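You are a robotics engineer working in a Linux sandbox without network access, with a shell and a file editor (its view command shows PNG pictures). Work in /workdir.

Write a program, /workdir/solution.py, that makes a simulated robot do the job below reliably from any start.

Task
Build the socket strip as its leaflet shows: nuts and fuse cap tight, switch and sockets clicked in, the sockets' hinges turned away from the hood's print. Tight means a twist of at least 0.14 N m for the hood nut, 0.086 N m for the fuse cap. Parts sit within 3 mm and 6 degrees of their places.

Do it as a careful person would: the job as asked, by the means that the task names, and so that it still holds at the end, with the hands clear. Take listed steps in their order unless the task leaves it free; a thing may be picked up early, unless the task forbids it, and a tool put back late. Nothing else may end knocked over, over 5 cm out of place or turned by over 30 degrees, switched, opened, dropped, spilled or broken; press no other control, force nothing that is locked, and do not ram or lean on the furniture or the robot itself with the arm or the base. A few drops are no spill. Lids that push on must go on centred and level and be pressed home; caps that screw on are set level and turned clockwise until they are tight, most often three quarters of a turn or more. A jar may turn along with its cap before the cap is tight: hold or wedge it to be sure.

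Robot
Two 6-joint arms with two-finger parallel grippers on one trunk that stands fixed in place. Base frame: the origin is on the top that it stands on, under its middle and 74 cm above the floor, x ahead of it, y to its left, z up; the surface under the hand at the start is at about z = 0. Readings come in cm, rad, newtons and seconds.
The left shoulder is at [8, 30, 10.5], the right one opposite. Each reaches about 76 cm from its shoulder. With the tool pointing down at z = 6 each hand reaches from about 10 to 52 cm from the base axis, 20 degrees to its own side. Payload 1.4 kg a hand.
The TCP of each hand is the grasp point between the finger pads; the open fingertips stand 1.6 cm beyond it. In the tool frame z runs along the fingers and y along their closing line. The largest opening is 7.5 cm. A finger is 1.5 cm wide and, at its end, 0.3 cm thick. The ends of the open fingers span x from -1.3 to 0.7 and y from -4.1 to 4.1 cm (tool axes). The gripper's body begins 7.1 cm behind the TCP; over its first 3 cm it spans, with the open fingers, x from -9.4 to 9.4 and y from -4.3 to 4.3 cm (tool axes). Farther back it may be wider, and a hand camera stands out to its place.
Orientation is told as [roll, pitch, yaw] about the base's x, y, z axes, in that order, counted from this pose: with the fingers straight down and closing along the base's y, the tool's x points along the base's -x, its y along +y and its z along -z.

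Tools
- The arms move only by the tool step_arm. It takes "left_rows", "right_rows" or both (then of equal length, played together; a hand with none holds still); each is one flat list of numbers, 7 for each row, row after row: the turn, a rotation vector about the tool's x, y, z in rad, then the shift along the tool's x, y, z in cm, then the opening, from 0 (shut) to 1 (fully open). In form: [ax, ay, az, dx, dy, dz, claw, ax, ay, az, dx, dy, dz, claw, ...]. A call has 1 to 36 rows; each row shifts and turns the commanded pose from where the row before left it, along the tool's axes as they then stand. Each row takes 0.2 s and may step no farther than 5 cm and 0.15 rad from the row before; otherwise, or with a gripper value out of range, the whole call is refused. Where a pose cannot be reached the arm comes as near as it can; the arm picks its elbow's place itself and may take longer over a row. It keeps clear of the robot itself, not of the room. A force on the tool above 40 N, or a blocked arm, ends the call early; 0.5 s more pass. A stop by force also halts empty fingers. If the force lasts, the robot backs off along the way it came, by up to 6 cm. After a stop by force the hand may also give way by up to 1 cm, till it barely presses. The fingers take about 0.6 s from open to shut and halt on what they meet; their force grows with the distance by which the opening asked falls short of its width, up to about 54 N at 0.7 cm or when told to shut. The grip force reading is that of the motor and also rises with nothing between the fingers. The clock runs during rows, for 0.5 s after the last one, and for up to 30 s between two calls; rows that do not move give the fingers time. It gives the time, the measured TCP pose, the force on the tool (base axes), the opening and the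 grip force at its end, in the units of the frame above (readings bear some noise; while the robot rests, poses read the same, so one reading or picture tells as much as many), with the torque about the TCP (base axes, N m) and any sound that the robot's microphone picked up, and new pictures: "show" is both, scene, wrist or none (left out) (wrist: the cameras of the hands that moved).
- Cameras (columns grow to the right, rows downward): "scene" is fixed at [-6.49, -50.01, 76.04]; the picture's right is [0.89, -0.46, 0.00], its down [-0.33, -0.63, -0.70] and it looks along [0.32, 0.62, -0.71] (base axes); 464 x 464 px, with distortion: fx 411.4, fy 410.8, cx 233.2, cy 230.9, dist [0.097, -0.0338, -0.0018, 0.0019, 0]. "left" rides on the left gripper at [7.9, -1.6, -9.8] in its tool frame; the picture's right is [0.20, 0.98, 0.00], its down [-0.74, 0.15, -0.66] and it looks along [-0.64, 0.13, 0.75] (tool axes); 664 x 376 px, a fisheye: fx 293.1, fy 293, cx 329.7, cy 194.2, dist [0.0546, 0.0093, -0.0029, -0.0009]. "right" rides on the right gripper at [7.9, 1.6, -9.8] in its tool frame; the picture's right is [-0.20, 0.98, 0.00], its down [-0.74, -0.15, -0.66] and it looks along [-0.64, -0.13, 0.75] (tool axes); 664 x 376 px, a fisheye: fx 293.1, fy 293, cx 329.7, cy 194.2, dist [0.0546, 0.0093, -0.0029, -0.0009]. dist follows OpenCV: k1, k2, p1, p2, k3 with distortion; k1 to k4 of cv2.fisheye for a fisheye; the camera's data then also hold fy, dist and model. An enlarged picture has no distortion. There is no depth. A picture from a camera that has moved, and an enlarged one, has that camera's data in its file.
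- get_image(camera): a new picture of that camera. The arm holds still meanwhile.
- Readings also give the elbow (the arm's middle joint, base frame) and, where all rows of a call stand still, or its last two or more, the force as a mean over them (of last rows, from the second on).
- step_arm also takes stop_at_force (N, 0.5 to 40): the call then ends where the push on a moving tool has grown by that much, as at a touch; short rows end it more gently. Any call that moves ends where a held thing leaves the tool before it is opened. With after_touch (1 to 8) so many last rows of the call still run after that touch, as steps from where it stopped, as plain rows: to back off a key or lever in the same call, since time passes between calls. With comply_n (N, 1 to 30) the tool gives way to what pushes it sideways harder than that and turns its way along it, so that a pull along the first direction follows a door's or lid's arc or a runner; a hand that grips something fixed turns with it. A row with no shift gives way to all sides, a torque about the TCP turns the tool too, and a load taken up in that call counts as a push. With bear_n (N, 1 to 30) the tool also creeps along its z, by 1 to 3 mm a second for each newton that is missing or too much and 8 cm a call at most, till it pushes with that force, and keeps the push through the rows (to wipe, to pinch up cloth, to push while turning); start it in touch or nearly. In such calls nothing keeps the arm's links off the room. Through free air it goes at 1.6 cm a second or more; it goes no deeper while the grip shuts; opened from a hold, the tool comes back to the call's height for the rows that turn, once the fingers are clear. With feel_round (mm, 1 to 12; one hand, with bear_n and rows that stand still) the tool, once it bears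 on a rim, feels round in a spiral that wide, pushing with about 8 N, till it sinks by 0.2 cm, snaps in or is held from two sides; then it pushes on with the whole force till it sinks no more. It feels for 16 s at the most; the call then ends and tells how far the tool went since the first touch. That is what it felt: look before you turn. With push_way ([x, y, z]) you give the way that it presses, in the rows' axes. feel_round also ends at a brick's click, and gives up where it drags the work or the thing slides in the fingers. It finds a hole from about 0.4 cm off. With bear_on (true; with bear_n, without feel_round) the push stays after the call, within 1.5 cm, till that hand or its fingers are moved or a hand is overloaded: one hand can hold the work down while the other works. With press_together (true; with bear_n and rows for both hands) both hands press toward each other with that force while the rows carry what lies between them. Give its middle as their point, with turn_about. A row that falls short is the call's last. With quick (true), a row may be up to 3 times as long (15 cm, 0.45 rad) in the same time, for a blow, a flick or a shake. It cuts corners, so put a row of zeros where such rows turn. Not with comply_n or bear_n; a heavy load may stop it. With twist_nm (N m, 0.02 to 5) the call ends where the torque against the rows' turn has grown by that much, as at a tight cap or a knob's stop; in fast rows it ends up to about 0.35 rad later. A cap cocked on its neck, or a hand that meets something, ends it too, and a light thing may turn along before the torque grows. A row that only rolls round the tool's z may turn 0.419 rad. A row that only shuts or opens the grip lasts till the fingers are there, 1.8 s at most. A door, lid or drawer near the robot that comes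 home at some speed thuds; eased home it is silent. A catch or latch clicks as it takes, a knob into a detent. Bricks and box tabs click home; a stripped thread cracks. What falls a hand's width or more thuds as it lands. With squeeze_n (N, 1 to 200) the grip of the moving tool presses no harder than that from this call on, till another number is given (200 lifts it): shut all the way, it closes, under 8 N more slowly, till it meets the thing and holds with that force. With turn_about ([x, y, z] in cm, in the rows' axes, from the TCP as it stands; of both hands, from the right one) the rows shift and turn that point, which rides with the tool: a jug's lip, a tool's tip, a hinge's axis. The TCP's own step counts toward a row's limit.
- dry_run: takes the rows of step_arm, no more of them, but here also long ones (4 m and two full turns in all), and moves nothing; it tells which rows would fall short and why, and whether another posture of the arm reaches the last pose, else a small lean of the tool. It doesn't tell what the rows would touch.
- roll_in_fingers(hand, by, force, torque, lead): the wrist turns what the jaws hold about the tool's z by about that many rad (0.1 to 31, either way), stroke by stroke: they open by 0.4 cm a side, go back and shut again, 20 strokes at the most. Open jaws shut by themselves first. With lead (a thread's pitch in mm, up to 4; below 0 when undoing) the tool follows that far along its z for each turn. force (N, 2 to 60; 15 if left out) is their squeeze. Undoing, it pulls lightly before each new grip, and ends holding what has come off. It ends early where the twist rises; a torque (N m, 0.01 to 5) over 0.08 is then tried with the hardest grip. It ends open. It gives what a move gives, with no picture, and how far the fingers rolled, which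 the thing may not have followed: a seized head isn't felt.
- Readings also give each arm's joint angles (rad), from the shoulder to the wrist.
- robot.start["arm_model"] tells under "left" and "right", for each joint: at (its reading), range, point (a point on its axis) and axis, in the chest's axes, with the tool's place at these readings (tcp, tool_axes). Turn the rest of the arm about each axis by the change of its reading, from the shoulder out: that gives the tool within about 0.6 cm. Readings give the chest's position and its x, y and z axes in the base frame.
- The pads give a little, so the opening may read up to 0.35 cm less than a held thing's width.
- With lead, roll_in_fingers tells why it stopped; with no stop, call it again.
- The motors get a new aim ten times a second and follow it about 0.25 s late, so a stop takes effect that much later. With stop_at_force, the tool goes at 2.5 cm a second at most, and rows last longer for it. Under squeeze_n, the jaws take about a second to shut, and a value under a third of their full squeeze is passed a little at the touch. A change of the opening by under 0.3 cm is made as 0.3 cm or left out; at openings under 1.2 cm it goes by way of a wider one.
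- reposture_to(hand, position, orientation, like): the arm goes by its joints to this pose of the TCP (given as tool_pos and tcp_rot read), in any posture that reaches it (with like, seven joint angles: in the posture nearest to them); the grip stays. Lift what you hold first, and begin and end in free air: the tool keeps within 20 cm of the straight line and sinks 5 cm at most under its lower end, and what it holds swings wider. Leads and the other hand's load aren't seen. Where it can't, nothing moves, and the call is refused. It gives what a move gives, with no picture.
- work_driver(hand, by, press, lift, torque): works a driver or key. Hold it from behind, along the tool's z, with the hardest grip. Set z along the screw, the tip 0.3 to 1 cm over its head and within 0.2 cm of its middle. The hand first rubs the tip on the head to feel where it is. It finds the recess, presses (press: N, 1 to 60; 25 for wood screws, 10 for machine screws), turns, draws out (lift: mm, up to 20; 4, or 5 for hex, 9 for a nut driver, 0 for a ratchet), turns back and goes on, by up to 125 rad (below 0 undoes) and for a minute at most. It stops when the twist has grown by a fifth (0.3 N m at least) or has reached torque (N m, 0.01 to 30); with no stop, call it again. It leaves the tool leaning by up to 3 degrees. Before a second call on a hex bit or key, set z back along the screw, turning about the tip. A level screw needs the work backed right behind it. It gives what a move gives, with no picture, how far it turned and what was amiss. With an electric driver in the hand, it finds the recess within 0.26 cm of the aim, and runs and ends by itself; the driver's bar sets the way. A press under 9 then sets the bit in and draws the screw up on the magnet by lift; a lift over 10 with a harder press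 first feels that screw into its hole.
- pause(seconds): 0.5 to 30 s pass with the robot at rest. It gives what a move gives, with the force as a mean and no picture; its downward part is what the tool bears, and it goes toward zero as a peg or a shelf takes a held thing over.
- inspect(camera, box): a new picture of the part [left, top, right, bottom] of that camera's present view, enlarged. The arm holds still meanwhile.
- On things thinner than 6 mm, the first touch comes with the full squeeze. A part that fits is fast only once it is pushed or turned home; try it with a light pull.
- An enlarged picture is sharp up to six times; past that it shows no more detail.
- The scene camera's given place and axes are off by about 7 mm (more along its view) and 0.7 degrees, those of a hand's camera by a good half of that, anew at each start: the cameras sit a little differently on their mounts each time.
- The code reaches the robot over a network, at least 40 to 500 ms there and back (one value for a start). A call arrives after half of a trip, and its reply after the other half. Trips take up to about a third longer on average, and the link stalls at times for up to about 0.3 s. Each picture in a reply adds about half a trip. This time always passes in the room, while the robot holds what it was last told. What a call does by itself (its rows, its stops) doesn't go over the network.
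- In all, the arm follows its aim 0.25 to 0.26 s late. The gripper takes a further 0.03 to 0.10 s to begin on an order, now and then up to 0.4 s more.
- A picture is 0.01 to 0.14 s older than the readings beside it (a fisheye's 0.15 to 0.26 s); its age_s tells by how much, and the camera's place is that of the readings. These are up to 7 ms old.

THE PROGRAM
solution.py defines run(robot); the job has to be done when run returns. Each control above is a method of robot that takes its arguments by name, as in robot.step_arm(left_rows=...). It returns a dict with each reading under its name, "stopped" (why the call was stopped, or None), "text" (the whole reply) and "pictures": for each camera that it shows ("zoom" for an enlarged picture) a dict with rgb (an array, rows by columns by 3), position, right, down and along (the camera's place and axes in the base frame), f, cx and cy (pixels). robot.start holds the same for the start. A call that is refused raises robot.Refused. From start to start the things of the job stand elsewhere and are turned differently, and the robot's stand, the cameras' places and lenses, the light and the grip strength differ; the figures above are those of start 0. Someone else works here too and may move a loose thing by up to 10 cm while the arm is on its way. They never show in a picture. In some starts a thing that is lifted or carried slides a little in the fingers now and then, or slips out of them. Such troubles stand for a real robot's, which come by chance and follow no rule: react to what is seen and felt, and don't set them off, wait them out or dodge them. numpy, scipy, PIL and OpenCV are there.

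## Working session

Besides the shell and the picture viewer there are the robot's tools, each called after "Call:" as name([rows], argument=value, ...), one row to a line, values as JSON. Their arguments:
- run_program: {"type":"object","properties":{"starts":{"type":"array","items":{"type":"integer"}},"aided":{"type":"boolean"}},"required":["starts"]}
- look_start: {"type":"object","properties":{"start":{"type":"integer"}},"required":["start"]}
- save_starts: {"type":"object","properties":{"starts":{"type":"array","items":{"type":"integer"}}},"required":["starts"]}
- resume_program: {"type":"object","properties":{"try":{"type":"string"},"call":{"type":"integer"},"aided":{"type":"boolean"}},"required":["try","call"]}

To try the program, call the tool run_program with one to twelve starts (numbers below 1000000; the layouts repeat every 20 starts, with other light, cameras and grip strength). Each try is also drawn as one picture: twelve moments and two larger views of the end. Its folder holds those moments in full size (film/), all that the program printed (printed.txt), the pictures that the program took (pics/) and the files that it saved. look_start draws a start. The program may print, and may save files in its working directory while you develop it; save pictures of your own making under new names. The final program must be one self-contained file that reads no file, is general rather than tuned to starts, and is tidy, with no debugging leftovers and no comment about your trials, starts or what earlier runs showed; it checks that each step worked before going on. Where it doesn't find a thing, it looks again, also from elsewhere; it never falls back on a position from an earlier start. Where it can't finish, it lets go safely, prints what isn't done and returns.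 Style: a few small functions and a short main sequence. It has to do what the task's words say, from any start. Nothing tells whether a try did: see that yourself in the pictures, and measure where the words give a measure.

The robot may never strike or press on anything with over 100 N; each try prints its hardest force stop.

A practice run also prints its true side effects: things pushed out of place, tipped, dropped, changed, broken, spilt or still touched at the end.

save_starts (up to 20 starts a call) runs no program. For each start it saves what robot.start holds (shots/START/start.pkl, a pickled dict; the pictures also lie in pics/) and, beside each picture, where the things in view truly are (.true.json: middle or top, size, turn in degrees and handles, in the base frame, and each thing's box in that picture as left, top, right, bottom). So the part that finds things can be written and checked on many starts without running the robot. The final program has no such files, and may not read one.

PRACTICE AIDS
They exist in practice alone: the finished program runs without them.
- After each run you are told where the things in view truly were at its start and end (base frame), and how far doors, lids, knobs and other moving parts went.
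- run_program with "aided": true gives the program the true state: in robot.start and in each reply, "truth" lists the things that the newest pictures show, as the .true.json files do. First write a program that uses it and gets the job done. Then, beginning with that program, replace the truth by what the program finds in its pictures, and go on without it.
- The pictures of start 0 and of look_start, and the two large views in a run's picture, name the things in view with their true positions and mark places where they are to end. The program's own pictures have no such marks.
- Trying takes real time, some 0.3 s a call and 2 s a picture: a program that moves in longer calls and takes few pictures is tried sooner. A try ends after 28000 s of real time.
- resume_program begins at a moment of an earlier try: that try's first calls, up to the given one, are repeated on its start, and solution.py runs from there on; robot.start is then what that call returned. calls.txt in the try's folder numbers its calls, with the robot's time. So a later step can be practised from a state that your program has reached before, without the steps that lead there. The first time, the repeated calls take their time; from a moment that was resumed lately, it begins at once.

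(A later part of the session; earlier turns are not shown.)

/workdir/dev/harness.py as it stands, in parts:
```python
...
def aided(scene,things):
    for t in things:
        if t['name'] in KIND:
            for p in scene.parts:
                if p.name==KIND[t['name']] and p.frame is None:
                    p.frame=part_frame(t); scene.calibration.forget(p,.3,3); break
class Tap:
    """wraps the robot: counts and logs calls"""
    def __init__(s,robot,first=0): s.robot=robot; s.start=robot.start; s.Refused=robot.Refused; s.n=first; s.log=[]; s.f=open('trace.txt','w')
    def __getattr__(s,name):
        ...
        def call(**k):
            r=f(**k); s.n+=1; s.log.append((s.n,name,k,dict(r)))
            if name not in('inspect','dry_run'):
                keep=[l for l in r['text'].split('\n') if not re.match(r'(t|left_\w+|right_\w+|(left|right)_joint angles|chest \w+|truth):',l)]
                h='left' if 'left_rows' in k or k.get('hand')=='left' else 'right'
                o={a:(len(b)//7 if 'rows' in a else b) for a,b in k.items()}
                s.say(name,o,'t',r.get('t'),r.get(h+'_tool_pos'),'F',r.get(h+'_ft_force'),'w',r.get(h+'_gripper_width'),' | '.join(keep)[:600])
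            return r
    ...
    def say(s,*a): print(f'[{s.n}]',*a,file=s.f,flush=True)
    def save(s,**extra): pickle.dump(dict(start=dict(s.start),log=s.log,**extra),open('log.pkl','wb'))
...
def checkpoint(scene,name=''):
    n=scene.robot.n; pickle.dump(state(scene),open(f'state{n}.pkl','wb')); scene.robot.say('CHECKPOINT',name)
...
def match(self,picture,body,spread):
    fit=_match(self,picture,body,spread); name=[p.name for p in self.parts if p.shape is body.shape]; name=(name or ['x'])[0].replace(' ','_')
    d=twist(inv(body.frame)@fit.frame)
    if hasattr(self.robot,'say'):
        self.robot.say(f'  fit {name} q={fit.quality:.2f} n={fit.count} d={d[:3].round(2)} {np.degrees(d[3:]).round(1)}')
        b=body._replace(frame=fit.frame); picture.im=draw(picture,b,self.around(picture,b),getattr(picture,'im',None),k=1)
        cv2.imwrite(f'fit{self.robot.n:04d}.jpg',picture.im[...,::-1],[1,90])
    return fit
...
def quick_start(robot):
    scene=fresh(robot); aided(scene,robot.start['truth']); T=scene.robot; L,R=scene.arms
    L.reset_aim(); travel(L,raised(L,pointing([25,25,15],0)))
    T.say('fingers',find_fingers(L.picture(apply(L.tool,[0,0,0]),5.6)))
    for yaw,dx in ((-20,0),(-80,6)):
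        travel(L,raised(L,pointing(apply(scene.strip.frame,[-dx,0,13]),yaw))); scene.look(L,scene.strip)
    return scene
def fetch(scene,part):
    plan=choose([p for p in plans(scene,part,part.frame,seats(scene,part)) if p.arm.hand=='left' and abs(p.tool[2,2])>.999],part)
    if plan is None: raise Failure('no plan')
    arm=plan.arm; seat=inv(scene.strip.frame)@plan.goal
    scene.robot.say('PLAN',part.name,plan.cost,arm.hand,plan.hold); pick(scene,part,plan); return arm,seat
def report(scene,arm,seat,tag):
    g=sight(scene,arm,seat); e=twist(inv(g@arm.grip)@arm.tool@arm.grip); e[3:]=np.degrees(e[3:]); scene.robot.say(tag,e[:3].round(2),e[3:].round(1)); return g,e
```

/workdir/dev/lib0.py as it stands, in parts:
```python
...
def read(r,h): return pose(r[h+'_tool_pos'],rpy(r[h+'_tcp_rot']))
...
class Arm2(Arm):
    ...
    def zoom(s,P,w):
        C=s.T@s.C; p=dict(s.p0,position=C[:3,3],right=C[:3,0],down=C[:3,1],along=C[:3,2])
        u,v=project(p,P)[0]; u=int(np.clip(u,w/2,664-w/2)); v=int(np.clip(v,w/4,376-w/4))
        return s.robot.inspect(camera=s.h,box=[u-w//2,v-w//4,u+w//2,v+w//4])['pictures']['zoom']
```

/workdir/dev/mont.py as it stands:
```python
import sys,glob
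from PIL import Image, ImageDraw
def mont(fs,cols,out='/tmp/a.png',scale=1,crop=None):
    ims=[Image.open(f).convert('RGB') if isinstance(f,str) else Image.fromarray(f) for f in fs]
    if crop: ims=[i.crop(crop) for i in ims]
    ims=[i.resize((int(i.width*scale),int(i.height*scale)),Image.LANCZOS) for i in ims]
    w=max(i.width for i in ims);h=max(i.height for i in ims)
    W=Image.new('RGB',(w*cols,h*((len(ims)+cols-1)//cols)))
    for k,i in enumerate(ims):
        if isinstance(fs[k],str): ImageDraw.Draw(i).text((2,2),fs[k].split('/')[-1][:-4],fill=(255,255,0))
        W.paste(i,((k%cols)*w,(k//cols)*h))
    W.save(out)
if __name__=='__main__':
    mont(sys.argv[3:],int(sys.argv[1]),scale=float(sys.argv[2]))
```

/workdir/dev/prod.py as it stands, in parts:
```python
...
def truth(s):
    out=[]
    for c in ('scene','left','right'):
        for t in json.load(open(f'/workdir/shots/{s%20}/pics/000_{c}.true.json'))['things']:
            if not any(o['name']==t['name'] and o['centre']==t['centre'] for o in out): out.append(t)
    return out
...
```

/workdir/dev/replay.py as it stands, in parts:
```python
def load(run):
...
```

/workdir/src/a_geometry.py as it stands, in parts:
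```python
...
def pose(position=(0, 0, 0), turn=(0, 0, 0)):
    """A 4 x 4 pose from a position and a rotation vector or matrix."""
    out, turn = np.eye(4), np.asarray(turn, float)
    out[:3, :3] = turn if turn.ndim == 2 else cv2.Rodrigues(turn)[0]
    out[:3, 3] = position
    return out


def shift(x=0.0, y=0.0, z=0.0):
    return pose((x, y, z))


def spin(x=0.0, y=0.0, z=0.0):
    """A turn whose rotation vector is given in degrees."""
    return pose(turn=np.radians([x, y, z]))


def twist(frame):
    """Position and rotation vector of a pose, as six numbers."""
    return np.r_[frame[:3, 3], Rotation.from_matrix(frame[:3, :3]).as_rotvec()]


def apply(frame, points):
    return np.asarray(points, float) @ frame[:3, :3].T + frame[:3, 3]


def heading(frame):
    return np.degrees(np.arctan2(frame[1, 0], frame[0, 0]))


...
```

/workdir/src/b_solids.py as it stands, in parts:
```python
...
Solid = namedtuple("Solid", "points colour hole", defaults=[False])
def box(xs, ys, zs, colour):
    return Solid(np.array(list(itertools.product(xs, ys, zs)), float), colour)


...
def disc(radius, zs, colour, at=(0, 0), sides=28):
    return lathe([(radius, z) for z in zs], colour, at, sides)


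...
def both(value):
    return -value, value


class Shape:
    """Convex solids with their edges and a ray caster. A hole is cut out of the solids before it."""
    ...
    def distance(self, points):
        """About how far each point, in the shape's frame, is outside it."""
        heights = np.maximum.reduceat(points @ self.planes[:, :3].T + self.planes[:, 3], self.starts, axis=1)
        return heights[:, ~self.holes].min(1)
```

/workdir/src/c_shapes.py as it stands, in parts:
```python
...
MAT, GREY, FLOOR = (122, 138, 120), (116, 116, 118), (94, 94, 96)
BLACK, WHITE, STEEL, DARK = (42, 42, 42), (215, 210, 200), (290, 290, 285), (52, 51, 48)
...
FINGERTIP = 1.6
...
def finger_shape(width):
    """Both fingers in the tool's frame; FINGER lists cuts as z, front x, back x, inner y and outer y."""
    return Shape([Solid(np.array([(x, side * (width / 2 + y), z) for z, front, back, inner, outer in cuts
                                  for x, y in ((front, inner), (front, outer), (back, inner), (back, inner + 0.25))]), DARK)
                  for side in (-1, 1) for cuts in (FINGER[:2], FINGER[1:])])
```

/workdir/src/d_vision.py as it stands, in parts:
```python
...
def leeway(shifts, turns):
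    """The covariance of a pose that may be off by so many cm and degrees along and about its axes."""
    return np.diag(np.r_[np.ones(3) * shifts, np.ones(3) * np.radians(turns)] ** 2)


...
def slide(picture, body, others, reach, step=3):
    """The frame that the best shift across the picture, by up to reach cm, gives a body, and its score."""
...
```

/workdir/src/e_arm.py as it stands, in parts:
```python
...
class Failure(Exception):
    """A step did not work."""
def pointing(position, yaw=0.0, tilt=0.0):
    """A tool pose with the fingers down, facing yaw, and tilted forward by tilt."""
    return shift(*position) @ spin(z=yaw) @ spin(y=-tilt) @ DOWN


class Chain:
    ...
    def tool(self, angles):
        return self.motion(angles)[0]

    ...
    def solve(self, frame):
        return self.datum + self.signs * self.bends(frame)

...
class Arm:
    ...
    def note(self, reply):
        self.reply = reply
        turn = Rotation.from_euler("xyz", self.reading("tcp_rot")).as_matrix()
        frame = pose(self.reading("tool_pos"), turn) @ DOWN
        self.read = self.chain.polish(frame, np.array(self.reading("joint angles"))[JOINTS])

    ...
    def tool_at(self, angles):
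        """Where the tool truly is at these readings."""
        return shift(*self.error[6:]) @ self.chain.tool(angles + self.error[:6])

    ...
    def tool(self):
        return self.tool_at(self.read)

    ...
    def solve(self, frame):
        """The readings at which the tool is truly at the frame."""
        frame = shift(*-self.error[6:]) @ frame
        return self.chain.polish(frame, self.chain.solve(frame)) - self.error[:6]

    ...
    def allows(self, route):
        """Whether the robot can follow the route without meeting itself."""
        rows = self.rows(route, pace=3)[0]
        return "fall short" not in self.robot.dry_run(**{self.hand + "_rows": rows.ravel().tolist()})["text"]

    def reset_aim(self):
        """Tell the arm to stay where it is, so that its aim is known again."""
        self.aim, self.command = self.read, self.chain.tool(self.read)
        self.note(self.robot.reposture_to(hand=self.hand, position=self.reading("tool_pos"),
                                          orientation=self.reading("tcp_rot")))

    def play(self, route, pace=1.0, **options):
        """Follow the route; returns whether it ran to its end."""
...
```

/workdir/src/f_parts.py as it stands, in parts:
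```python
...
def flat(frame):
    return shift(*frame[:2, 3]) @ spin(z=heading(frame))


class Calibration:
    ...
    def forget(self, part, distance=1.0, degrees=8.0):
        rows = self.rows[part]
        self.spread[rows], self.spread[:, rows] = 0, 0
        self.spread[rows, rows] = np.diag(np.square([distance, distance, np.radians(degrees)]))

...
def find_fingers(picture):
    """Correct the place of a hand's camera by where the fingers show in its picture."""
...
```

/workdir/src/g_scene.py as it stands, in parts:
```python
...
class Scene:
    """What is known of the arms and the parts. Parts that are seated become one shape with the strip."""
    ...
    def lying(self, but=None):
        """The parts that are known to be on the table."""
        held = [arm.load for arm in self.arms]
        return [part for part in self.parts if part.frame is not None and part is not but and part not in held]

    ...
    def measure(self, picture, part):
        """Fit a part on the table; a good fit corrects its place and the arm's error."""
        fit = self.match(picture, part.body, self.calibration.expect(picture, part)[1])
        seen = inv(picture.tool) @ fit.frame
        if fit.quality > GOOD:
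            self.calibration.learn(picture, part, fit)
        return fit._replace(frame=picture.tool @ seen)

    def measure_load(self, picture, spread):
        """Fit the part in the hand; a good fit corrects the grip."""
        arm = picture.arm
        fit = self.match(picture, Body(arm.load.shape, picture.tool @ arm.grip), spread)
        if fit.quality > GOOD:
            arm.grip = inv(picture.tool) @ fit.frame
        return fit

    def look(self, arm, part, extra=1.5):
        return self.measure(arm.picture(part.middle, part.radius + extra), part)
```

```bash
cd /workdir; for s in 6 8 4; do echo == $s; cut -c1-290 runs/022_start$s/res.txt | sed 's/  */ /g; s/0\././g'; done
```

```text
== 6
2 2 [ 0 6 21] A-11+13+106 B-23+22+61 C-5+31+65 D+4+31+47 E-1+23+49 F-15+5+37 G-12+10+32 [-52 0 33] [ .3 -2.2 -.5] base [. .2]
3.5 1.8 [-6 -3 5] A-29+12+93 B-24+16+48 C+2+16+43 D+13+12+31 E+16-3+34 F+13-26-1 G+14-23-0 [ 1 6 -3] [ .3 -.2 -.1] base [-.2 . ]
3 1.2 [-5 -1 -3] A-28+12+97 B-23+24+56 C-4+21+52 D+14+24+29 E+14+9+29 F+11-22-3 G+3-18-1 [-5 0 0] [-2.6 -.2 -.1] base [-.2 -. ]
2 2 [ 7 4 -2] A-8+14+100 B-5+12+56 C+14+17+51 D+27+20+38 E+22+13+38 F+12-17+3 G+11-12-5 [-3 -3 2] [-2.3 -.2 -.1] base [-.1 . ]
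3.5 1.8 [ 2 4 12] A-14+10+97 B-0+10+49 C+23+23+49 D+24+18+42 E+26+19+43 F+20-3+6 G+21+1+6 [-1 9 -4] [ 5.8 -.9 -.3] base [. .1]
3 1.2 [ 1 -5 6] A-24+6+92 B-18+11+58 C+4+10+54 D+22+6+29 E+19+1+30 F+14-26+1 G+17-14-6 [2 6 2] [ .5 . -.1] base [-.2 . ]
2 2 [ 4 -3 -15] A-14+11+93 B-11+11+67 C+9+21+55 D+17+14+39 E+14+8+36 F+13-17+0 G+19-11-2 [ 2 -3 4] [-2.5 -.4 -.3] base [-.2 .1]
3.5 1.8 [ 3 0 -29] A-13+17+95 B-12+15+44 C+8+13+44 D+18+9+35 E+18+7+33 F-10-0+9 G+0-0+4 [2 7 3] [ 1.7 -1.3 -.2] base [-.1 -.1]
3 1.2 [-6 3 -2] A-24+12+99 B-25+21+58 C+11+21+50 D+15+12+34 E+5+9+35 F-13-7+13 G-18-4+11 [-6 3 18] [ 3.8 -1.4 -.4] base [ . -.2]
== 8
2 2 [ 0 6 21] A-28+15+115 B-22+6+57 C+14+17+51 D+24+19+25 E+13+9+21 F+9-17-1 G+6-19-10 [ -4 2 -18] [-3.3 .8 .1] base [-.1 . ]
3.5 1.8 [-6 -3 5] A-30-5+112 B-7-9+34 C+23-6+34 D+20+6+35 E+20-8+29 F+34-11+31 G+30-7+29 [ 41 -29 53] [.7 .3 .1] base [ .1 -.1]
3 1.2 [-5 -1 -3] A-21-1+112 B-13+8+62 C+15+17+60 D+31+27+42 E+25+14+38 F+27-9+29 G+22-5+28 [25 5 35] [-.3 1.4 .1] base [-.1 -.1]
2 2 [ 7 4 -2] A-11+2+105 B-2+11+66 C+27+21+64 D+42+22+48 E+43+18+45 F+37+8+32 G+35+8+31 [38 8 32] [-. 1. -.1] base [-. -.1]
3.5 1.8 [ 2 4 12] A-26+12+111 B-18+11+62 C+15+28+58 D+41+27+39 E+40+2+34 F+40+2+27 G+36+4+26 [44 7 33] [ .4 1.1 -.1] base [-. -.1]
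3 1.2 [ 1 -5 6] A-25+10+115 B-19-7+54 C+16+17+57 D+18+12+57 E+18+6+54 F+40-5+52 G+40-2+51 [ 42 -25 57] [.4 .3 .3] base [ .2 -.1]
2 2 [ 4 -3 -15] A-32+12+114 B-12+6+65 C+31+13+65 D+37+26+52 E+31+15+43 F+43+2+24 G+43+4+24 [34 6 31] [-. 1.9 . ] base [-. .]
3.5 1.8 [ 3 0 -29] A-26+9+113 B-3+5+59 C+26+22+56 D+31+20+38 E+32-3+36 F+31-3+25 G+29-3+24 [39 4 30] [.5 1.8 .3] base [-. -.1]
3 1.2 [-6 3 -2] A-28+10+112 B-20+12+57 C+3+17+60 D+22+21+36 E+22+7+35 F+30-4+26 G+29-1+25 [34 5 32] [-.3 1.4 .1] base [-.1 -.1]
== 4
2 2 [ 0 6 21] A-27+20+118 B-17+12+56 C+9+13+39 D+28+10+19 E+13+4+21 F+9-17-10 G+5-12-14 [ 0 3 -18] [-.8 .3 -.2] base [-.1 . ]
3.5 1.8 [-6 -3 5] A-29+13+115 B-13+7+49 C+8+8+43 D+39+24+29 E+18+11+23 F+19-7+8 G+20-7+7 [18 8 23] [ 2.7 1.2 -.3] base [-.1 -. ]
3 1.2 [-5 -1 -3] A-15-1+111 B-23+6+48 C+9+9+34 D+20+5+17 E+11-10+16 F+1-20-22 G+5-15-22 [ 2 3 -9] [-. -.4 -.2] base [-.2 -. ]
2 2 [ 7 4 -2] A-18+10+109 B-20+17+61 C+12+12+45 D+29+8+23 E+23+5+23 F+12-5-11 G+16-3-13 [ 3 1 -6] [ .5 -.6 -.3] base [-. .1]
3.5 1.8 [ 2 4 12] A-22+15+113 B-12+9+44 C+18+12+38 D+34+20+28 E+24+8+28 F+23+3-4 G+23+4-3 [ 1 -6 7] [ .9 -.9 -.5] base [.1 .1]
3 1.2 [ 1 -5 6] A-24+3+114 B-16+5+60 C+23+9+52 D+27+23+45 E+25+12+39 F+29-0+5 G+27+2+5 [ 2 -7 12] [ 1.5 -1.4 -.6] base [.1 .1]
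2 2 [ 4 -3 -15] A-20+9+111 B-13+13+66 C-3+26+62 D+5+37+65 E+11+28+58 F+39+11+56 G+38+12+55 [ 4 21 57] [ 4. -.8 .1] base [. .2]
3.5 1.8 [ 3 0 -29] A-22+11+111 B-1+15+57 C+15+9+37 D+30+22+51 E+41+12+38 F+18-2+8 G+24+2-0 [3 2 0] [-.1 -.5 -.3] base [-. .1]
3 1.2 [-6 3 -2] A-34+21+117 B-32+16+49 C+8+18+52 D+28+16+22 E+13+6+25 F-13+11+5 G-10+12+5 [3 0 4] [-.1 -1.4 -.4] base [ . -.2]
```

```bash
cd /workdir
python3 - <<'E'
import pickle,cv2,numpy as np
d=pickle.load(open('/workdir/runs/007_start1/log.pkl','rb'))
print(type(d), d.keys() if isinstance(d,dict) else len(d))
import glob
f=sorted(glob.glob('/workdir/runs/007_start1/pics/*zoom.png')); print(len(f))
import sys; sys.path.insert(0,'/workdir/dev')
import os
os.system('python3 dev/mont.py 4 0.62 '+' '.join(f[i] for i in (26,29,30,31,32,34,36,37)))
E
```

```text
<class 'dict'> dict_keys(['log', 'start'])
48
```

View /tmp/a.png

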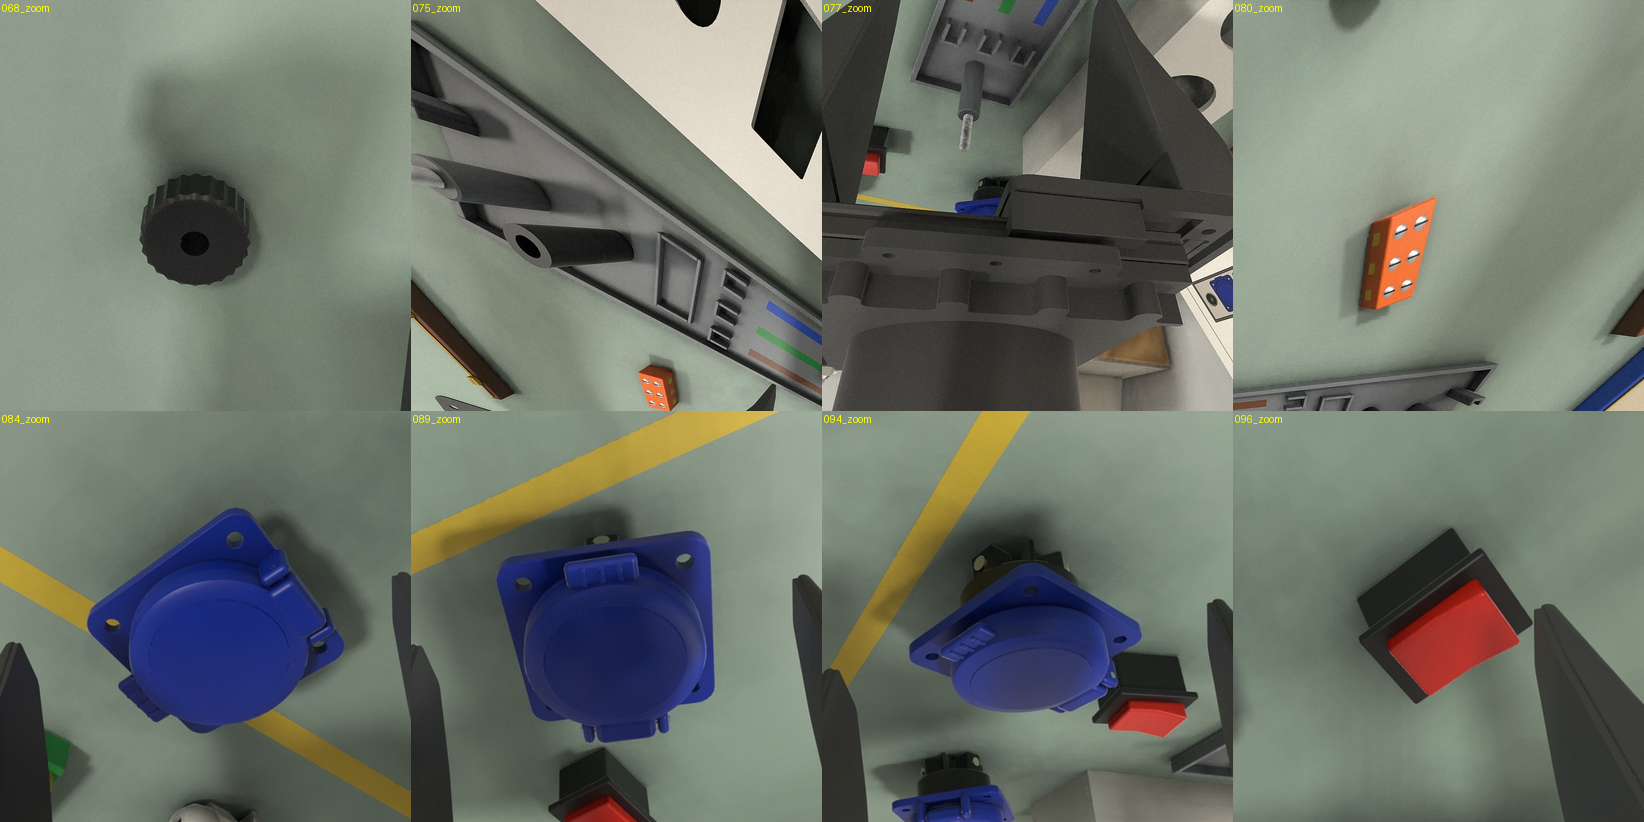

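```bash
cd /workdir && cat > src/h_motion.py <<'E'
# ---------------------------------------------------------------- moving

CRUISE = 7.5  # the height at which fingertips and loads cross the table
ROOM = 0.04  # rad that joints keep from their limits


def lowest(arm, frame):
    """The height of the lowest point of the hand and its load with the tool at the frame."""
    points = hand_shape(round(arm.opening, 1)).points
    if arm.load:
        points = np.vstack([points, apply(arm.grip, arm.load.shape.points)])
    return apply(frame, points)[:, 2].min()


def raised(arm, frame, height=CRUISE):
    """The frame lifted till all is above the height, and leaned outward as far as the joints need it."""
    x, y, _ = frame[:3, 3] - arm.chain.foot
    axis = np.array([y, -x, 0]) / np.hypot(x, y)
    for inward, lean in itertools.product((0, 3, 6), np.radians(np.arange(0, 50, 2))):
        leaned = pose(frame[:3, 3] + inward * np.cross(axis, [0, 0, 1]), pose(turn=axis * lean)[:3, :3] @ frame[:3, :3])
        leaned = shift(z=max(height - lowest(arm, leaned), 0)) @ leaned
        if arm.room(leaned) > ROOM / 2:
            return leaned
    raise Failure("the arm cannot rise there")


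def straight(arm, start, end, step=2.5):
    """Joint angles along the straight way between two frames."""
    way = twist(inv(start) @ end)
    count = 1 + int(max(norm(way[:3]) / step, norm(way[3:]) / 0.14))
    route = [arm.solve(start @ pose(*np.split(way * share / count, 2))) for share in range(1, count + 1)]
    return [angles for angles in route if np.isfinite(angles).all()]


def leading(arm, route):
    """The route with its end pushed on by as much as friction keeps the joints back."""
    before = [arm.read, *route][-2]
    return [*route[:-1], route[-1] + DRAG * np.tanh((route[-1] - before) / 0.003)]


def upright_way(arm, frame):
    """Joint angles from the frame straight up, as far as the joints allow, and on to the height for crossing."""
    top = raised(arm, frame)
    rungs = [shift(z=z) @ frame for z in np.arange(0, min(top[2, 3] - frame[2, 3], 4.6), 1.5)]
    rungs = [frame, *itertools.takewhile(lambda rung: arm.room(rung) > 0, rungs[1:])]
    return [*map(arm.solve, rungs), *straight(arm, rungs[-1], top)]


def way_to(arm, frame):
    """The route up, across the table and down to the frame."""
    up, down = upright_way(arm, arm.tool), upright_way(arm, frame)[::-1]
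    between = np.linspace(up[-1], down[0], 2 + int(np.abs(up[-1] - down[0]).max() / 0.4))[1:-1]
    return [*up[1:], *(arm.solve(raised(arm, arm.tool_at(angles), CRUISE - 0.5)) for angles in between), *down]


def travel(arm, frame):
    route = leading(arm, way_to(arm, frame))
    if not arm.play([*route, route[-1]]):
        raise Failure("the arm was stopped on its way")


def move(arm, frame, step=2.5, **options):
    return arm.play(leading(arm, straight(arm, arm.tool, frame, step)), **options)


def shaking(route, first, last, shoulder=1.0):
    """The route with a shake on it that frees the joints from friction; its size goes from first to last."""
    sizes = np.linspace(first, last, len(route)) * (-1) ** np.arange(len(route))
    return [*(np.array(route) + sizes[:, None] * DRAG * [1, shoulder, -1, 1, 1, 1]), route[-1]]


def settle(arm, frame, tolerance=0.08, tries=3):
    """Bring the tool right to the frame."""
    goal = aim = arm.solve(frame)
    for _ in range(tries):
        miss = twist(inv(frame) @ arm.tool)
        if norm(miss[:2]) < tolerance and abs(miss[2]) < 2 * tolerance and norm(miss[3:]) < 0.01:
            break
        arm.play(shaking([aim] * 8, 1.8, 0.6))
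        aim = aim + 0.5 * (goal - arm.read)


def ease_up(arm, height):
    """Rise straight up with the joints kept free, so that the hand does not swerve."""
    arm.play(shaking(straight(arm, arm.tool, shift(z=height) @ arm.tool, 0.35), 1.2, 1.2))


def press(arm, point, force):
    """Push down on a point with the force, and let up again."""
    motion = arm.chain.motion(arm.read + arm.error[:6])[1]
    push = np.array([0, 0, -force])
    strain = motion.T @ np.r_[push, np.cross(point - arm.tool[:3, 3], push)] / STIFFNESS
    arm.play([arm.read + share * strain for share in (0.2, 0.4, 0.6, 0.8, 1, 1, 1)])
    heard = arm.reply["text"]
    arm.play([arm.read + share * strain for share in (0.6, 0.3, 0)])
    return heard


def set_fingers(arm, opening, **options):
    arm.opening = opening
    arm.play([arm.aim], **options)


def park(arm):
    """Fold the arm up, out of the other's way."""
    side = np.sign(arm.chain.foot[1])
    spot = pointing(arm.chain.foot + [21, 5 * side, 21], 13 * side, 30)
    if norm((arm.tool - spot)[:3, 3]) > 4:
        travel(arm, spot)
E
cat >> src/c_shapes.py <<'E'


@functools.lru_cache(None)
def hand_shape(width):
    """The fingers with the gripper's body and camera."""
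    fingers = finger_shape(width).solids
    roots = [solid.points[solid.points[:, 2] < -4] for solid in fingers]
    neck = Solid(np.vstack([*roots, box((-9.4, 1), both(4.3), [-7.1], DARK).points]), DARK)
    return Shape([*fingers, neck, box((-9.4, 10.5), both(4.3), (-12, -7.1), DARK)])
E
cat >> src/b_solids.py <<'E'

    @functools.cached_property
    def wire(self):
        """Points along the edges."""
        ends = self.points[self.edges[:, :2]]
        points = [ends[:, 0] + share * (ends[:, 1] - ends[:, 0]) for share in np.linspace(0, 1, 7)]
        return np.unique(np.vstack(points).round(2), axis=0)

    def gap(self, points, most):
        """The least distance of any of the points, if it is under the most."""
        near = ((points > self.points.min(0) - most) & (points < self.points.max(0) + most)).all(1)
        return self.distance(points[near]).min(initial=most)
E
cat > src/i_plan.py <<'E'
# ---------------------------------------------------------------- choosing an arm and a grip

# In a part's frame: where the fingertips go, which way the tool faces, and the part's width between the fingers.
Hold = namedtuple("Hold", "tips yaw width")
HOLDS = {
    "bar": [Hold((0, 0, 0.3), yaw, 0.6) for yaw in (0, 180)],
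    "gland": [Hold((-2.05, 0, 0.7), 0, 2.77), Hold((-1.5, 0, 0.75), 180, 2.77)],
    "block": [Hold((0, 0, 0.7), yaw, 1.8 if yaw % 180 else 3.8) for yaw in range(0, 360, 90)],
    "hood": [Hold((0, 0, 1.6), yaw, 6) for yaw in (0, 180)],
    "nut": [Hold((0, 0, 0.3), yaw, 2.14) for yaw in range(0, 360, 30)],
    "fuse": [Hold((0, 0, 2.1), yaw, 0.6) for yaw in range(0, 360, 30)],
    "cap": [Hold((0, 0, 0.6), yaw, 1.94) for yaw in range(0, 360, 30)],
    "switch": [Hold((0, 0, 1.35), yaw, 3.3) for yaw in (0, 180)],
    "socket": [Hold((0, 0, 2.65), yaw, 4.35) for yaw in (90, 270)],
}
TILTS = (0, 10, 20, 30, 40, -15, -30)
Grip = namedtuple("Grip", "cost arm hold tool goal")


def tool_for(hold, tilt=0):
    """The tool's pose in the part's frame."""
    return pointing(hold.tips, hold.yaw, tilt) @ shift(z=-FINGERTIP - 0.5 * abs(np.sin(np.radians(tilt))))


def gape(hold):
    return min(hold.width + 1.4, WIDEST)


def clearance(scene, part, tool, width):
    """The gap, up to 1 cm, between the hand and everything but the part."""
    hand = hand_shape(round(width, 1))
    gap = min(1, 3 * apply(tool, hand.points)[:, 2].min())
    for other in scene.lying(but=part):
        if norm((other.frame - tool)[:2, 3]) < other.radius + 15:
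            gap = other.shape.gap(apply(inv(other.frame) @ tool, hand.wire), gap)
            gap = hand.gap(apply(inv(tool) @ other.frame, other.shape.points), gap)
    return gap


def risk(scene, arm, part, tool, width):
    """How undesirable it is to have the hand there: infinite if it cannot be."""
    room = min(arm.room(tool), arm.room(shift(z=2.5) @ tool))
    gap = clearance(scene, part, tool, width) if room > ROOM else 0
    return np.inf if gap < 0.05 else 0.15 / room + 10 * (1 - gap) ** 3


def ranked(grips):
    return sorted((grip for grip in grips if grip.cost < np.inf), key=lambda grip: grip.cost)


def taking(scene, part, start, grips):
    """Those of the grips that can be had with the part at the start, the best first."""
    return ranked(grip._replace(cost=grip.cost + risk(scene, grip.arm, part, start @ grip.tool, gape(grip.hold)))
                  for grip in grips)


def leaving(scene, part, grip, goals):
    """The grip with the best of the goals for it to leave the part at."""
    costs = [risk(scene, grip.arm, part, goal @ grip.tool, grip.hold.width + 0.3) for goal in goals]
    return grip._replace(cost=grip.cost + min(costs), goal=goals[np.argmin(costs)])


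def seating_grips(scene, part):
    """The upright grips with which the part can be brought to the mouth of its seat."""
    mouth = shift(z=FITS[part.kind].entry) @ scene.strip.frame @ part.seat
    goals = [mouth @ spin(z=turn) for turn in range(0, 360, part.symmetry or 30)]
    return ranked(leaving(scene, part, Grip(0, arm, hold, tool_for(hold), None), goals)
                  for arm in scene.arms for hold in HOLDS[part.kind])


def free_places(scene, part):
    """Poses on the open table between the arms and the strip where the part would have room."""
    x, y = scene.strip.frame[:2, 3]
    spots = itertools.product(np.arange(17, x + 9, 2.0), np.arange(y - 28, y + 28, 2.0))
    places = [shift(*spot) @ spin(z=turn) for spot in spots for turn in range(0, 360, 30)]
    outline = part.shape.points * [1, 1, 0] if part.radius > 4 else disc(part.radius, [0], MAT, sides=8).points
    outline = np.vstack([outline * share + [0, 0, 0.2] for share in (0, 0.3, 0.6, 1)])[::1 + len(outline) // 20]
    points = np.array([apply(place, outline) for place in places])
    room = np.full(len(places), 3.0)
    for other in scene.lying(but=part):
        local = apply(inv(other.frame), points)
        outside = np.maximum(other.low - local, local - other.high)[..., :2]
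        room = np.minimum(room, norm(np.maximum(outside, 0), axis=2).min(1))
    return [place for place, gap in zip(places, room) if gap >= min(room.max(), 3) - 1e-6]


def relay_grips(scene, part, seating):
    """Grips that bring the part to a free place from which a seating grip can take it."""
    grips = [Grip((tilt / 15) ** 2, arm, hold, tool_for(hold, tilt), None)
             for arm in scene.arms for hold in HOLDS[part.kind] for tilt in TILTS]
    seating = seating[:1] if part.symmetry == 0 else seating
    ease = {}
    for index, place in enumerate(places := free_places(scene, part)):
        ease[index] = max(min(grip.arm.room(place @ grip.tool), 0.35) for grip in seating)
    found = []
    for grip in taking(scene, part, part.frame, grips)[:10]:
        def merit(index):
            room = min(ease[index], grip.arm.room(places[index] @ grip.tool), 0.3)
            return room - 0.002 * norm((places[index] - part.frame)[:2, 3])
        goals = [places[index] for index in sorted(ease, key=merit)[-12:] if taking(scene, part, places[index], seating)]
        found += [leaving(scene, part, grip, goals)] if goals else []
    return ranked(found)


def allowed(part, grips):
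    """The first of the grips that the robot can get to without meeting itself."""
    return next((grip for grip in grips[:10] if grip.arm.allows(way_to(grip.arm, part.frame @ grip.tool))), None)
E
cat > src/j_work.py <<'E'
# ---------------------------------------------------------------- picking and placing

SQUEEZE = {"fuse": 15, "hood": 30}


def clear_way(scene, arm):
    for other in scene.arms:
        if other is not arm:
            park(other)


def look_at_load(scene, arm, spread):
    part = arm.load
    picture = arm.picture(apply(arm.tool @ arm.grip, (part.low + part.high) / 2), part.radius + 1.5)
    return scene.measure_load(picture, spread)


def pick(scene, part, grip):
    arm, hold = grip.arm, grip.hold
    clear_way(scene, arm)
    arm.opening = gape(hold)
    travel(arm, shift(z=part.high[2] + 1.0 - hold.tips[2]) @ part.frame @ grip.tool)
    if scene.look(arm, part).quality < GOOD:
        raise Failure(f"the {part.name} is not where it was")
    grasp = part.frame @ grip.tool
    move(arm, shift(z=0.25) @ grasp)
    settle(arm, grasp, 0.12, 2)
    set_fingers(arm, 0, squeeze_n=SQUEEZE.get(part.kind, 45))
    if abs(arm.width - hold.width) > 0.45:
        raise Failure(f"the fingers missed the {part.name}")
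    arm.load, arm.grip = part, inv(arm.tool) @ part.frame
    if part.kind == "fuse":
        ease_up(arm, 2)
    arm.play(leading(arm, upright_way(arm, arm.tool)[1:]))
    look_at_load(scene, arm, leeway([0.25, 0.25, 0.1], 3))


def let_go(arm):
    """Open the fingers a little and draw them off the part."""
    part, place = arm.load, arm.tool @ arm.grip
    arm.play([arm.read])
    set_fingers(arm, max(arm.width + 0.8, 1.3) if part.kind != "hood" else WIDEST)
    part.frame, arm.load = place, None
    ease_up(arm, apply(place, part.shape.points)[:, 2].max() - lowest(arm, arm.tool) + 0.8)


def put_down(scene, arm, place):
    part = arm.load
    travel(arm, shift(z=1) @ place @ inv(arm.grip))
    arm.play(shaking(straight(arm, arm.tool, shift(z=-0.15) @ place @ inv(arm.grip), 0.2), 1.2, 0.6))
    let_go(arm)
    part.frame = flat(part.frame)
    scene.calibration.forget(part, 0.3, 3)


def fetch(scene, part):
    """Take the part in a grip that can seat it, by way of a free place if need be; returns the arm and the seat."""
    for _ in range(3):
        seating = seating_grips(scene, part)
        grip = allowed(part, taking(scene, part, part.frame, seating))
        if grip:
            seat = inv(scene.strip.frame) @ shift(z=-FITS[part.kind].entry) @ grip.goal
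            pick(scene, part, grip)
            return grip.arm, seat
        grip = allowed(part, relay_grips(scene, part, seating))
        if not grip:
            break
        pick(scene, part, grip)
        put_down(scene, grip.arm, grip.goal)
    raise Failure(f"no hand can take the {part.name}")
E
cat > src/k_fit.py <<'E'
# ---------------------------------------------------------------- bringing parts into their seats

# A part goes in with one corner of its foot first. Pairs are along and across the foot, whose long side is
# turned by so many degrees from the part's x: the corner, how far it dips (degrees), and how far inside it starts.
Fitting = namedtuple("Fitting", "entry depth turn corner dips insets skew")
FITS = {
    "bar": Fitting(0.58, 0.58, 0, (7.8, 0.3), (2.5, 20), (0.3, 0.22), 0.8),
    "gland": Fitting(1.8, 1.8, 90, (1.29, 0.13), (8, 12), (0.25, 0.14), 2),
    "block": Fitting(0.5, 0.5, 90, (1.9, 0.9), (5, 10), (0.25, 0.25), 1),
    "hood": Fitting(1.9, 1.9, 0, (0, 0), (0, 0), (0, 0), 0),
    "nut": Fitting(1.7, 1.7, 0, (0, 0), (0, 0), (0, 0), 0),
    "fuse": Fitting(3.03, 0.8, 0, (0, 0.3), (0, 15), (0, 0.15), 0),
    "cap": Fitting(0.93, 0.93, 0, (0, 0), (0, 0), (0, 0), 0),
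    "switch": Fitting(1.78, 1.0, 90, (1.39, 0.98), (6, 8), (0.25, 0.25), 1),
    "socket": Fitting(2.2, 2.2, 90, (0, 1.79), (0, 8), (0, 0.3), 0),
}


def sight(scene, arm, seat):
    """Look at the load and the strip together; returns where the load's seat is."""
    part = arm.load
    picture = arm.picture(apply(arm.tool @ arm.grip, (0, 0, 0)), min(max(part.radius + 2, 6), 12))
    scene.calibration.forget(scene.strip, 0.4, 2)
    strip = scene.measure(picture, scene.strip)
    if strip.quality < GOOD:
        raise Failure("the strip is not where it was")
    if scene.measure_load(picture, leeway(0.1, 1.5)).quality < GOOD:
        look_at_load(scene, arm, leeway(0.4, 5))
    return strip.frame @ seat


def corner_first(fit, sides):
    """The part's poses relative to its seat as it goes in with the corner on these sides first."""
    (along, across), skew = fit.insets, fit.skew
    over = 0.4 * np.array(fit.insets)
    keys = [(-along, -across, 0.35, 1, 1, 0), (-along, -across, -0.3, 1, 1, 0), (-along, over[1], -0.55, 1, 1, 0),
            (over[0], over[1], -0.55, 1, 1, skew), (over[0], over[1], -0.55, 0, 1, skew),
            (over[0], over[1], -0.55, 0, 1, -0.3 * skew), (0, 0, -0.75, 0, 0, 0), (0, 0, -fit.depth - 0.3, 0, 0, 0)]
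    counts = (6, 6, 6, 6, 4, 12, 4 + 2 * int(fit.depth / 0.6))
    keys = [keys[0], *np.vstack([np.linspace(a, b, n + 1)[1:] for a, b, n in zip(keys, keys[1:], counts)])]
    mirror = np.diag([*sides, 1, 1]) @ spin(z=0)
    frames = []
    for x, y, z, dip_along, dip_across, turn in keys:
        frame = shift(fit.corner[0] + x, fit.corner[1] + y, fit.entry + z) @ spin(z=turn)
        frame = frame @ spin(-dip_across * fit.dips[1], dip_along * fit.dips[0]) @ shift(-fit.corner[0], -fit.corner[1])
        frames.append(spin(z=fit.turn) @ mirror @ frame @ mirror @ spin(z=-fit.turn))
    return frames


def level_way(fit, reach):
    """The part's poses relative to its seat as it goes down level, feeling round by up to the reach."""
    turns = np.linspace(0, 1, 24 if reach else 2)
    circle = [shift(reach * t * np.cos(13 * t), reach * t * np.sin(13 * t), fit.entry - 0.3) for t in turns]
    count = 4 + 2 * int(fit.depth / 0.4)
    return [shift(z=fit.entry + 0.35), *(shift(z=fit.entry + z) for z in np.linspace(0.25, -0.2, 6)), *circle,
            *(shift(z=fit.entry - z) for z in np.linspace(0.3, fit.depth + 0.3, count))]


def ways_in(scene, arm, goal, attempt):
    """The ways to bring the load into its seat at the goal, the best first."""
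    part, fit = arm.load, FITS[arm.load.kind]
    if not any(fit.dips):
        return [level_way(fit, 0.12 * attempt)]
    camera = apply(spin(z=-fit.turn) @ inv(arm.grip), arm.mount[:3, 3])
    ways = []
    for sides in itertools.product((1, -1), repeat=2):
        way = corner_first(fit, sides)
        cost = risk(scene, arm, part, goal @ shift(z=0.15) @ way[12] @ inv(arm.grip), arm.width)
        ways.append((cost + 3 * (part.kind == "bar" and sides[0] * camera[0] < 0), way))
    return [way for cost, way in sorted(ways, key=lambda pair: pair[0]) if cost < np.inf] or [level_way(fit, 0.25)]


def rattle_in(arm, goal, way):
    route = [arm.solve(goal @ frame @ inv(arm.grip)) for frame in way]
    arm.play([route[0], *shaking([route[0]] * 8, 1.8, 0.6)])
    arm.play(shaking(route[1:], 1.8, 1.8, shoulder=1.4))


def insert(scene, arm, seat):
    """Work the load into its seat; returns whether it went in."""
    fit = FITS[arm.load.kind]
    travel(arm, shift(z=fit.entry + 1) @ scene.strip.frame @ seat @ inv(arm.grip))
    for attempt in range(6):
        goal = sight(scene, arm, seat)
        ways = ways_in(scene, arm, goal, attempt)
        rattle_in(arm, goal, ways[attempt % len(ways[:2])])
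        goal = sight(scene, arm, seat)
        height = (inv(goal) @ arm.tool @ arm.grip)[2, 3]
        if height < fit.entry - min(fit.depth - 0.2, 0.5):
            return True
        ease_up(arm, fit.entry + 1 - height)
    return False
E
cat > solution.py <<'E'
exec(open('/workdir/dev/prod.py').read()); exec(open('/workdir/dev/harness.py').read())
exec(open('/workdir/dev/exp.py').read())
E
cat >> dev/harness.py <<'E'
def res(*a): print(*a,file=open('res.txt','a'))
def vec(F):
    e=twist(F); return '(%+.0f %+.0f %+.0f|%+.1f %+.1f %+.1f)'%(*e[:3]*100,*np.degrees(e[3:]))
_sight=sight
def sight(scene,arm,seat):
    b0=scene.strip.frame; g=_sight(scene,arm,seat)
    res(f'  [{scene.robot.n}] sight',vec(inv(g)@arm.tool@arm.grip),'base',(scene.strip.frame-b0)[:2,3].round(1),'w',arm.width); return g
_pick=pick
def pick(scene,part,grip):
    res(f'[{scene.robot.n}] pick',part.name,grip.arm.hand,'cost %.1f'%grip.cost,'yaw',grip.hold.yaw,'tilt %.0f'%np.degrees(np.arccos(-grip.tool[2,2])),'to',grip.goal[:2,3].round()); _pick(scene,part,grip)
    res('   grip off',vec(grip.tool@grip.arm.grip),'w',grip.arm.width)
E
python3 - <<'E'
s=open('/workdir/dev/harness.py').read()
a=s.index('def fetch('); b=s.index('def report(')
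s=s[:a]+s[b:]
s=s.replace("r=f(**k); s.n+=1;","t0=time.time(); r=f(**k); s.real[name]=s.real.get(name,0)+time.time()-t0; s.n+=1;").replace("s.log=[]; s.f=","s.log=[]; s.real={}; s.f=")
s=s.replace("""    L.reset_aim(); travel(L,raised(L,pointing([25,25,15],0)))
    T.say('fingers',find_fingers(L.picture(apply(L.tool,[0,0,0]),5.6)))
    for yaw,dx in ((-20,0),(-80,6)):
        travel(L,raised(L,pointing(apply(scene.strip.frame,[-dx,0,13]),yaw))); scene.look(L,scene.strip)
""","""    for A in (L,R):
        A.reset_aim(); park(A); T.say('fingers',find_fingers(A.picture(apply(A.tool,[0,0,0]),5.6)))
    for A,views in ((R,((60,22),(10,18))),(L,((-20,0),(-80,-6)))):
        clear_way(scene,A)
        for yaw,dx in views:
            p=apply(scene.strip.frame,[0,0,13])+[0,-dx,0]; d=p-A.chain.foot; p=A.chain.foot+d*[*[min(1,42/norm(d[:2]))]*2,1]
            travel(A,raised(A,pointing(p,yaw))); scene.look(A,scene.strip)
""")
open('/workdir/dev/harness.py','w').write(s)
E
cat > dev/exp.py <<'E'
def check(scene,arm,part,seat):
    picture=arm.picture(apply(scene.strip.frame@seat,(0,0,1)),min(max(part.radius+2,6),12))
    scene.calibration.forget(scene.strip,.4,2); strip=scene.measure(picture,scene.strip)
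    fit=scene.match(picture,Body(part.shape,strip.frame@seat),leeway(.3,3))
    res(f'  [{scene.robot.n}] check q %.2f %.2f'%(strip.quality,fit.quality),vec(inv(strip.frame@seat)@fit.frame))
def assemble(scene):
    for part in scene.kit:
        if part in scene.seated: continue
        checkpoint(scene,part.name)
        arm,seat=fetch(scene,part)
        ok=insert(scene,arm,seat); res('  inserted',ok)
        if not ok: return
        if part.kind in('nut','cap'):
            checkpoint(scene,'screw'); arm.play([arm.read])
            for k in range(4):
                arm.note(scene.robot.roll_in_fingers(hand=arm.hand,by=12,force=15,torque=.2 if part.kind=='nut' else .12,lead=1.5))
                t=[l for l in arm.reply['text'].split('\n') if not re.match(r'(t|left_\w+|right_\w+|(left|right)_joint angles|chest \w+|truth):',l)]
                res('  roll',arm.tool[2,3].round(2),t)
                if arm.reply['stopped']: break
            part.frame=arm.tool@arm.grip; arm.load=None; arm.opening=arm.width; arm.reset_aim(); ease_up(arm,2.5)
        else:
            if part.kind=='socket': res('  press',[l for l in press(arm,(arm.tool@arm.grip)[:3,3],25).split('\n') if 'sound' in l or 'click' in l]); sight(scene,arm,seat)
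            let_go(arm)
        if part.kind=='switch':
            check(scene,arm,part,seat); set_fingers(arm,0,squeeze_n=10)
            top=pointing(apply(scene.strip.frame@seat,(0,0,2.42+FINGERTIP)),heading(arm.tool@DOWN)); settle(arm,shift(z=1)@top); move(arm,shift(z=-.1)@top,.3)
            res('  press',[l for l in press(arm,apply(arm.tool,(0,0,FINGERTIP)),25).split('\n') if 'sound' in l or 'click' in l],vec(inv(top)@arm.tool)); arm.opening=4; ease_up(arm,1.5)
        check(scene,arm,part,seat)
        part.seat=seat; scene.seat(part)
def run(robot):
    scene=quick_start(robot); T=scene.robot
    try: assemble(scene)
    except Failure as e: print('FAIL',e)
    finally: T.save(); res({k:round(v) for k,v in T.real.items()},'cpu',round(time.process_time()))
E
cat > /tmp/t.py <<'E'
exec(open('/workdir/solution.py').read())
class R: pass
for s in map(int,sys.argv[1:]):
    r=R(); r.start=pickle.load(open(f'shots/{s}/start.pkl','rb')); sc=Scene(r); aided(sc,truth(s)); out=[]; t0=time.time()
    for a in sc.arms:
        side=np.sign(a.chain.foot[1]); spot=pointing(a.chain.foot+[21,5*side,21],13*side,30); assert a.room(spot)>.1,a.room(spot); way_to(a,spot); a.read=a.solve(spot)
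    for p in sc.kit:
        if p.frame is None: out.append('?'); sc.seat(p); continue
        se=seating_grips(sc,p); g=taking(sc,p,p.frame,se)
        if g: o=g[0].arm.hand[0]+'%.0f'%g[0].cost; way_to(g[0].arm,p.frame@g[0].tool)
        elif not se: o='NOSEAT'
        else:
            r_=relay_grips(sc,p,se); o='NONE'
            if r_:
                way_to(r_[0].arm,p.frame@r_[0].tool); g=taking(sc,p,r_[0].goal,se); o=r_[0].arm.hand[0].upper()+'%.0f>'%r_[0].cost+g[0].arm.hand[0]+'%.0f'%g[0].cost
        if g:
            a=g[0].arm; a.load=p; a.grip=inv(g[0].tool); a.reply=dict(a.reply); a.reply[a.hand+'_gripper_width']=g[0].hold.width
            goal=shift(z=-FITS[p.kind].entry)@g[0].goal; w=ways_in(sc,a,goal,0); o+='/%d'%len(w)+('L' if len(w[0])<40 else ''); way_to(a,shift(z=1)@g[0].goal@g[0].tool); a.load=None
        out.append(p.kind[:2]+':'+o); sc.seat(p)
    print(s,*out,'%.0fs'%(time.time()-t0))
E
python3 /tmp/t.py $(seq 0 19)
```

```text
0 ba:l4/3 ba:l1/3 ba:l4/2 gl:l1/4 bl:l1/4 ho:l1/1L nu:l2/1L nu:r1/1L fu:l1/2 ca:l1/1L sw:l1/4 so:l3/4 so:R1>l1/2 so:r2/2 3s
1 ba:l4/4 ba:l2/3 ba:l4/2 gl:l1/4 bl:l1/4 ho:l1/1L nu:l1/1L nu:l1/1L fu:l2/2 ca:R2>l1/1L sw:l1/4 so:R1>l1/4 so:R1>l1/4 so:L2>l2/2 6s
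2 ba:l4/4 ba:l1/3 ba:l4/2 gl:l1/4 bl:l1/4 ho:l1/1L nu:R2>l1/1L nu:r1/1L fu:l1/2 ca:l3/1L sw:l1/4 so:R1>l1/4 so:l1/4 so:R1>l2/2 7s
3 ba:l4/4 ba:l1/4 ba:l4/3 gl:l1/4 ? ho:l1/1L nu:l1/1L nu:l1/1L fu:l1/4 ca:l1/1L sw:l1/4 so:L1>l1/4 so:l1/4 so:L7>l1/4 3s
4 ba:l4/4 ba:l1/4 ba:l4/4 gl:l2/2 bl:l3/4 ho:l1/1L nu:l1/1L nu:L2>l1/1L fu:l1/2 ca:L2>l1/1L sw:l1/4 so:R1>l1/4 so:l1/4 so:R1>l1/4 6s
5 ba:l4/4 ba:l1/3 ba:l6/2 gl:l1/4 bl:l1/4 ho:l1/1L nu:l2/1L nu:l1/1L fu:l1/2 ca:l1/1L sw:R1>l1/4 so:l1/4 so:R2>l1/4 so:R1>l2/2 5s
6 ba:l4/4 ba:l1/3 ba:l4/2 gl:l1/4 bl:l1/4 ho:l1/1L nu:l1/1L nu:r1/1L fu:l2/2 ca:l1/1L sw:l1/4 so:l1/4 so:l2/4 so:R1>l2/2 3s
7 ba:l4/4 ba:l2/3 ba:l4/2 gl:l1/4 bl:l1/4 ho:l1/1L nu:l1/1L nu:l1/1L fu:l1/2 ca:R1>l2/1L sw:l2/4 so:R1>l1/4 so:R2>l1/4 so:l2/2 6s
8 ba:l4/4 ba:l1/4 ba:l4/4 gl:l1/4 bl:l1/4 ho:l1/1L nu:l1/1L nu:l1/1L fu:l1/4 ca:l1/1L sw:L1>l1/4 so:l1/4 so:l1/4 so:L1>l1/4 4s
9 ba:l5/4 ba:l1/4 ba:l4/4 gl:NONE bl:l1/4 ho:l1/1L nu:l1/1L nu:l1/1L fu:l1/2 ca:l1/1L sw:l1/4 so:l1/4 so:l1/4 so:L1>l1/4 3s
10 ba:l4/4 ba:l1/3 ba:l4/2 gl:l1/4 bl:l1/4 ho:L1>l1/1L nu:R1>l1/1L nu:l1/1L fu:l1/4 ca:l1/1L sw:l1/4 so:R1>l1/4 so:R1>l1/4 so:l2/2 5s
11 ba:l4/4 ba:l1/3 ba:l4/2 gl:l2/4 bl:l1/4 ho:l1/1L nu:R2>l1/1L nu:r1/1L fu:l1/2 ca:l1/1L sw:L2>l1/4 so:l1/4 so:R1>l1/4 so:R1>r4/2 6s
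12 ba:l4/4 ba:L1>l1/4 ba:l4/4 gl:L1>l1/4 bl:l1/4 ho:l1/1L nu:l1/1L nu:l1/1L fu:l1/4 ca:l2/1L sw:l2/2 so:l1/4 so:L1>l1/4 so:L1>l1/4 6s
13 ba:l4/4 ba:l1/4 ba:l7/4 gl:l1/4 bl:l4/2 ho:l1/1L nu:l1/1L nu:l1/1L fu:l1/4 ca:l1/1L sw:l1/4 so:L1>l1/4 so:l1/4 so:L1>l1/4 3s
14 ba:l4/4 ba:l1/3 ba:l4/2 gl:l1/4 bl:l1/4 ho:l1/1L nu:l1/1L nu:L2>r1/1L fu:l1/2 ca:l1/1L sw:l1/4 so:R1>l1/4 so:R1>l2/4 so:R1>l2/2 4s
15 ba:l4/4 ba:l1/4 ba:l4/4 gl:l1/4 bl:l1/4 ho:l1/1L nu:l4/1L nu:l1/1L fu:l1/4 ca:l1/1L sw:l1/4 so:L1>l1/4 so:l3/4 so:R1>l1/4 4s
16 ba:l4/4 ba:l1/4 ba:l4/3 gl:l1/4 bl:L2>l1/4 ho:l1/1L nu:l1/1L nu:r1/1L fu:l1/2 ca:R1>l2/1L sw:l1/4 so:l1/4 so:R1>l1/4 so:r3/2 5s
17 ba:l4/4 ba:l1/4 ba:l4/3 gl:l1/4 bl:l1/4 ho:l1/1L nu:l1/1L ? fu:l1/2 ca:l1/1L sw:l1/4 so:R1>l1/4 so:l1/4 so:R2>l1/4 4s
18 ba:l4/4 ba:l1/3 ba:l4/2 gl:l1/4 bl:l1/4 ho:l2/1L nu:R1>l1/1L nu:r1/1L fu:l1/2 ca:l1/1L sw:l1/4 so:R1>l1/4 so:R1>l1/4 so:r7/2 5s
19 ba:l4/4 ba:l1/4 ba:l4/3 gl:L1>l1/4 bl:l1/4 ho:l1/1L nu:l1/1L nu:r1/1L fu:l1/4 ca:l1/1L sw:l1/4 so:r2/2 so:r1/2 so:R1>r1/4 3s
```

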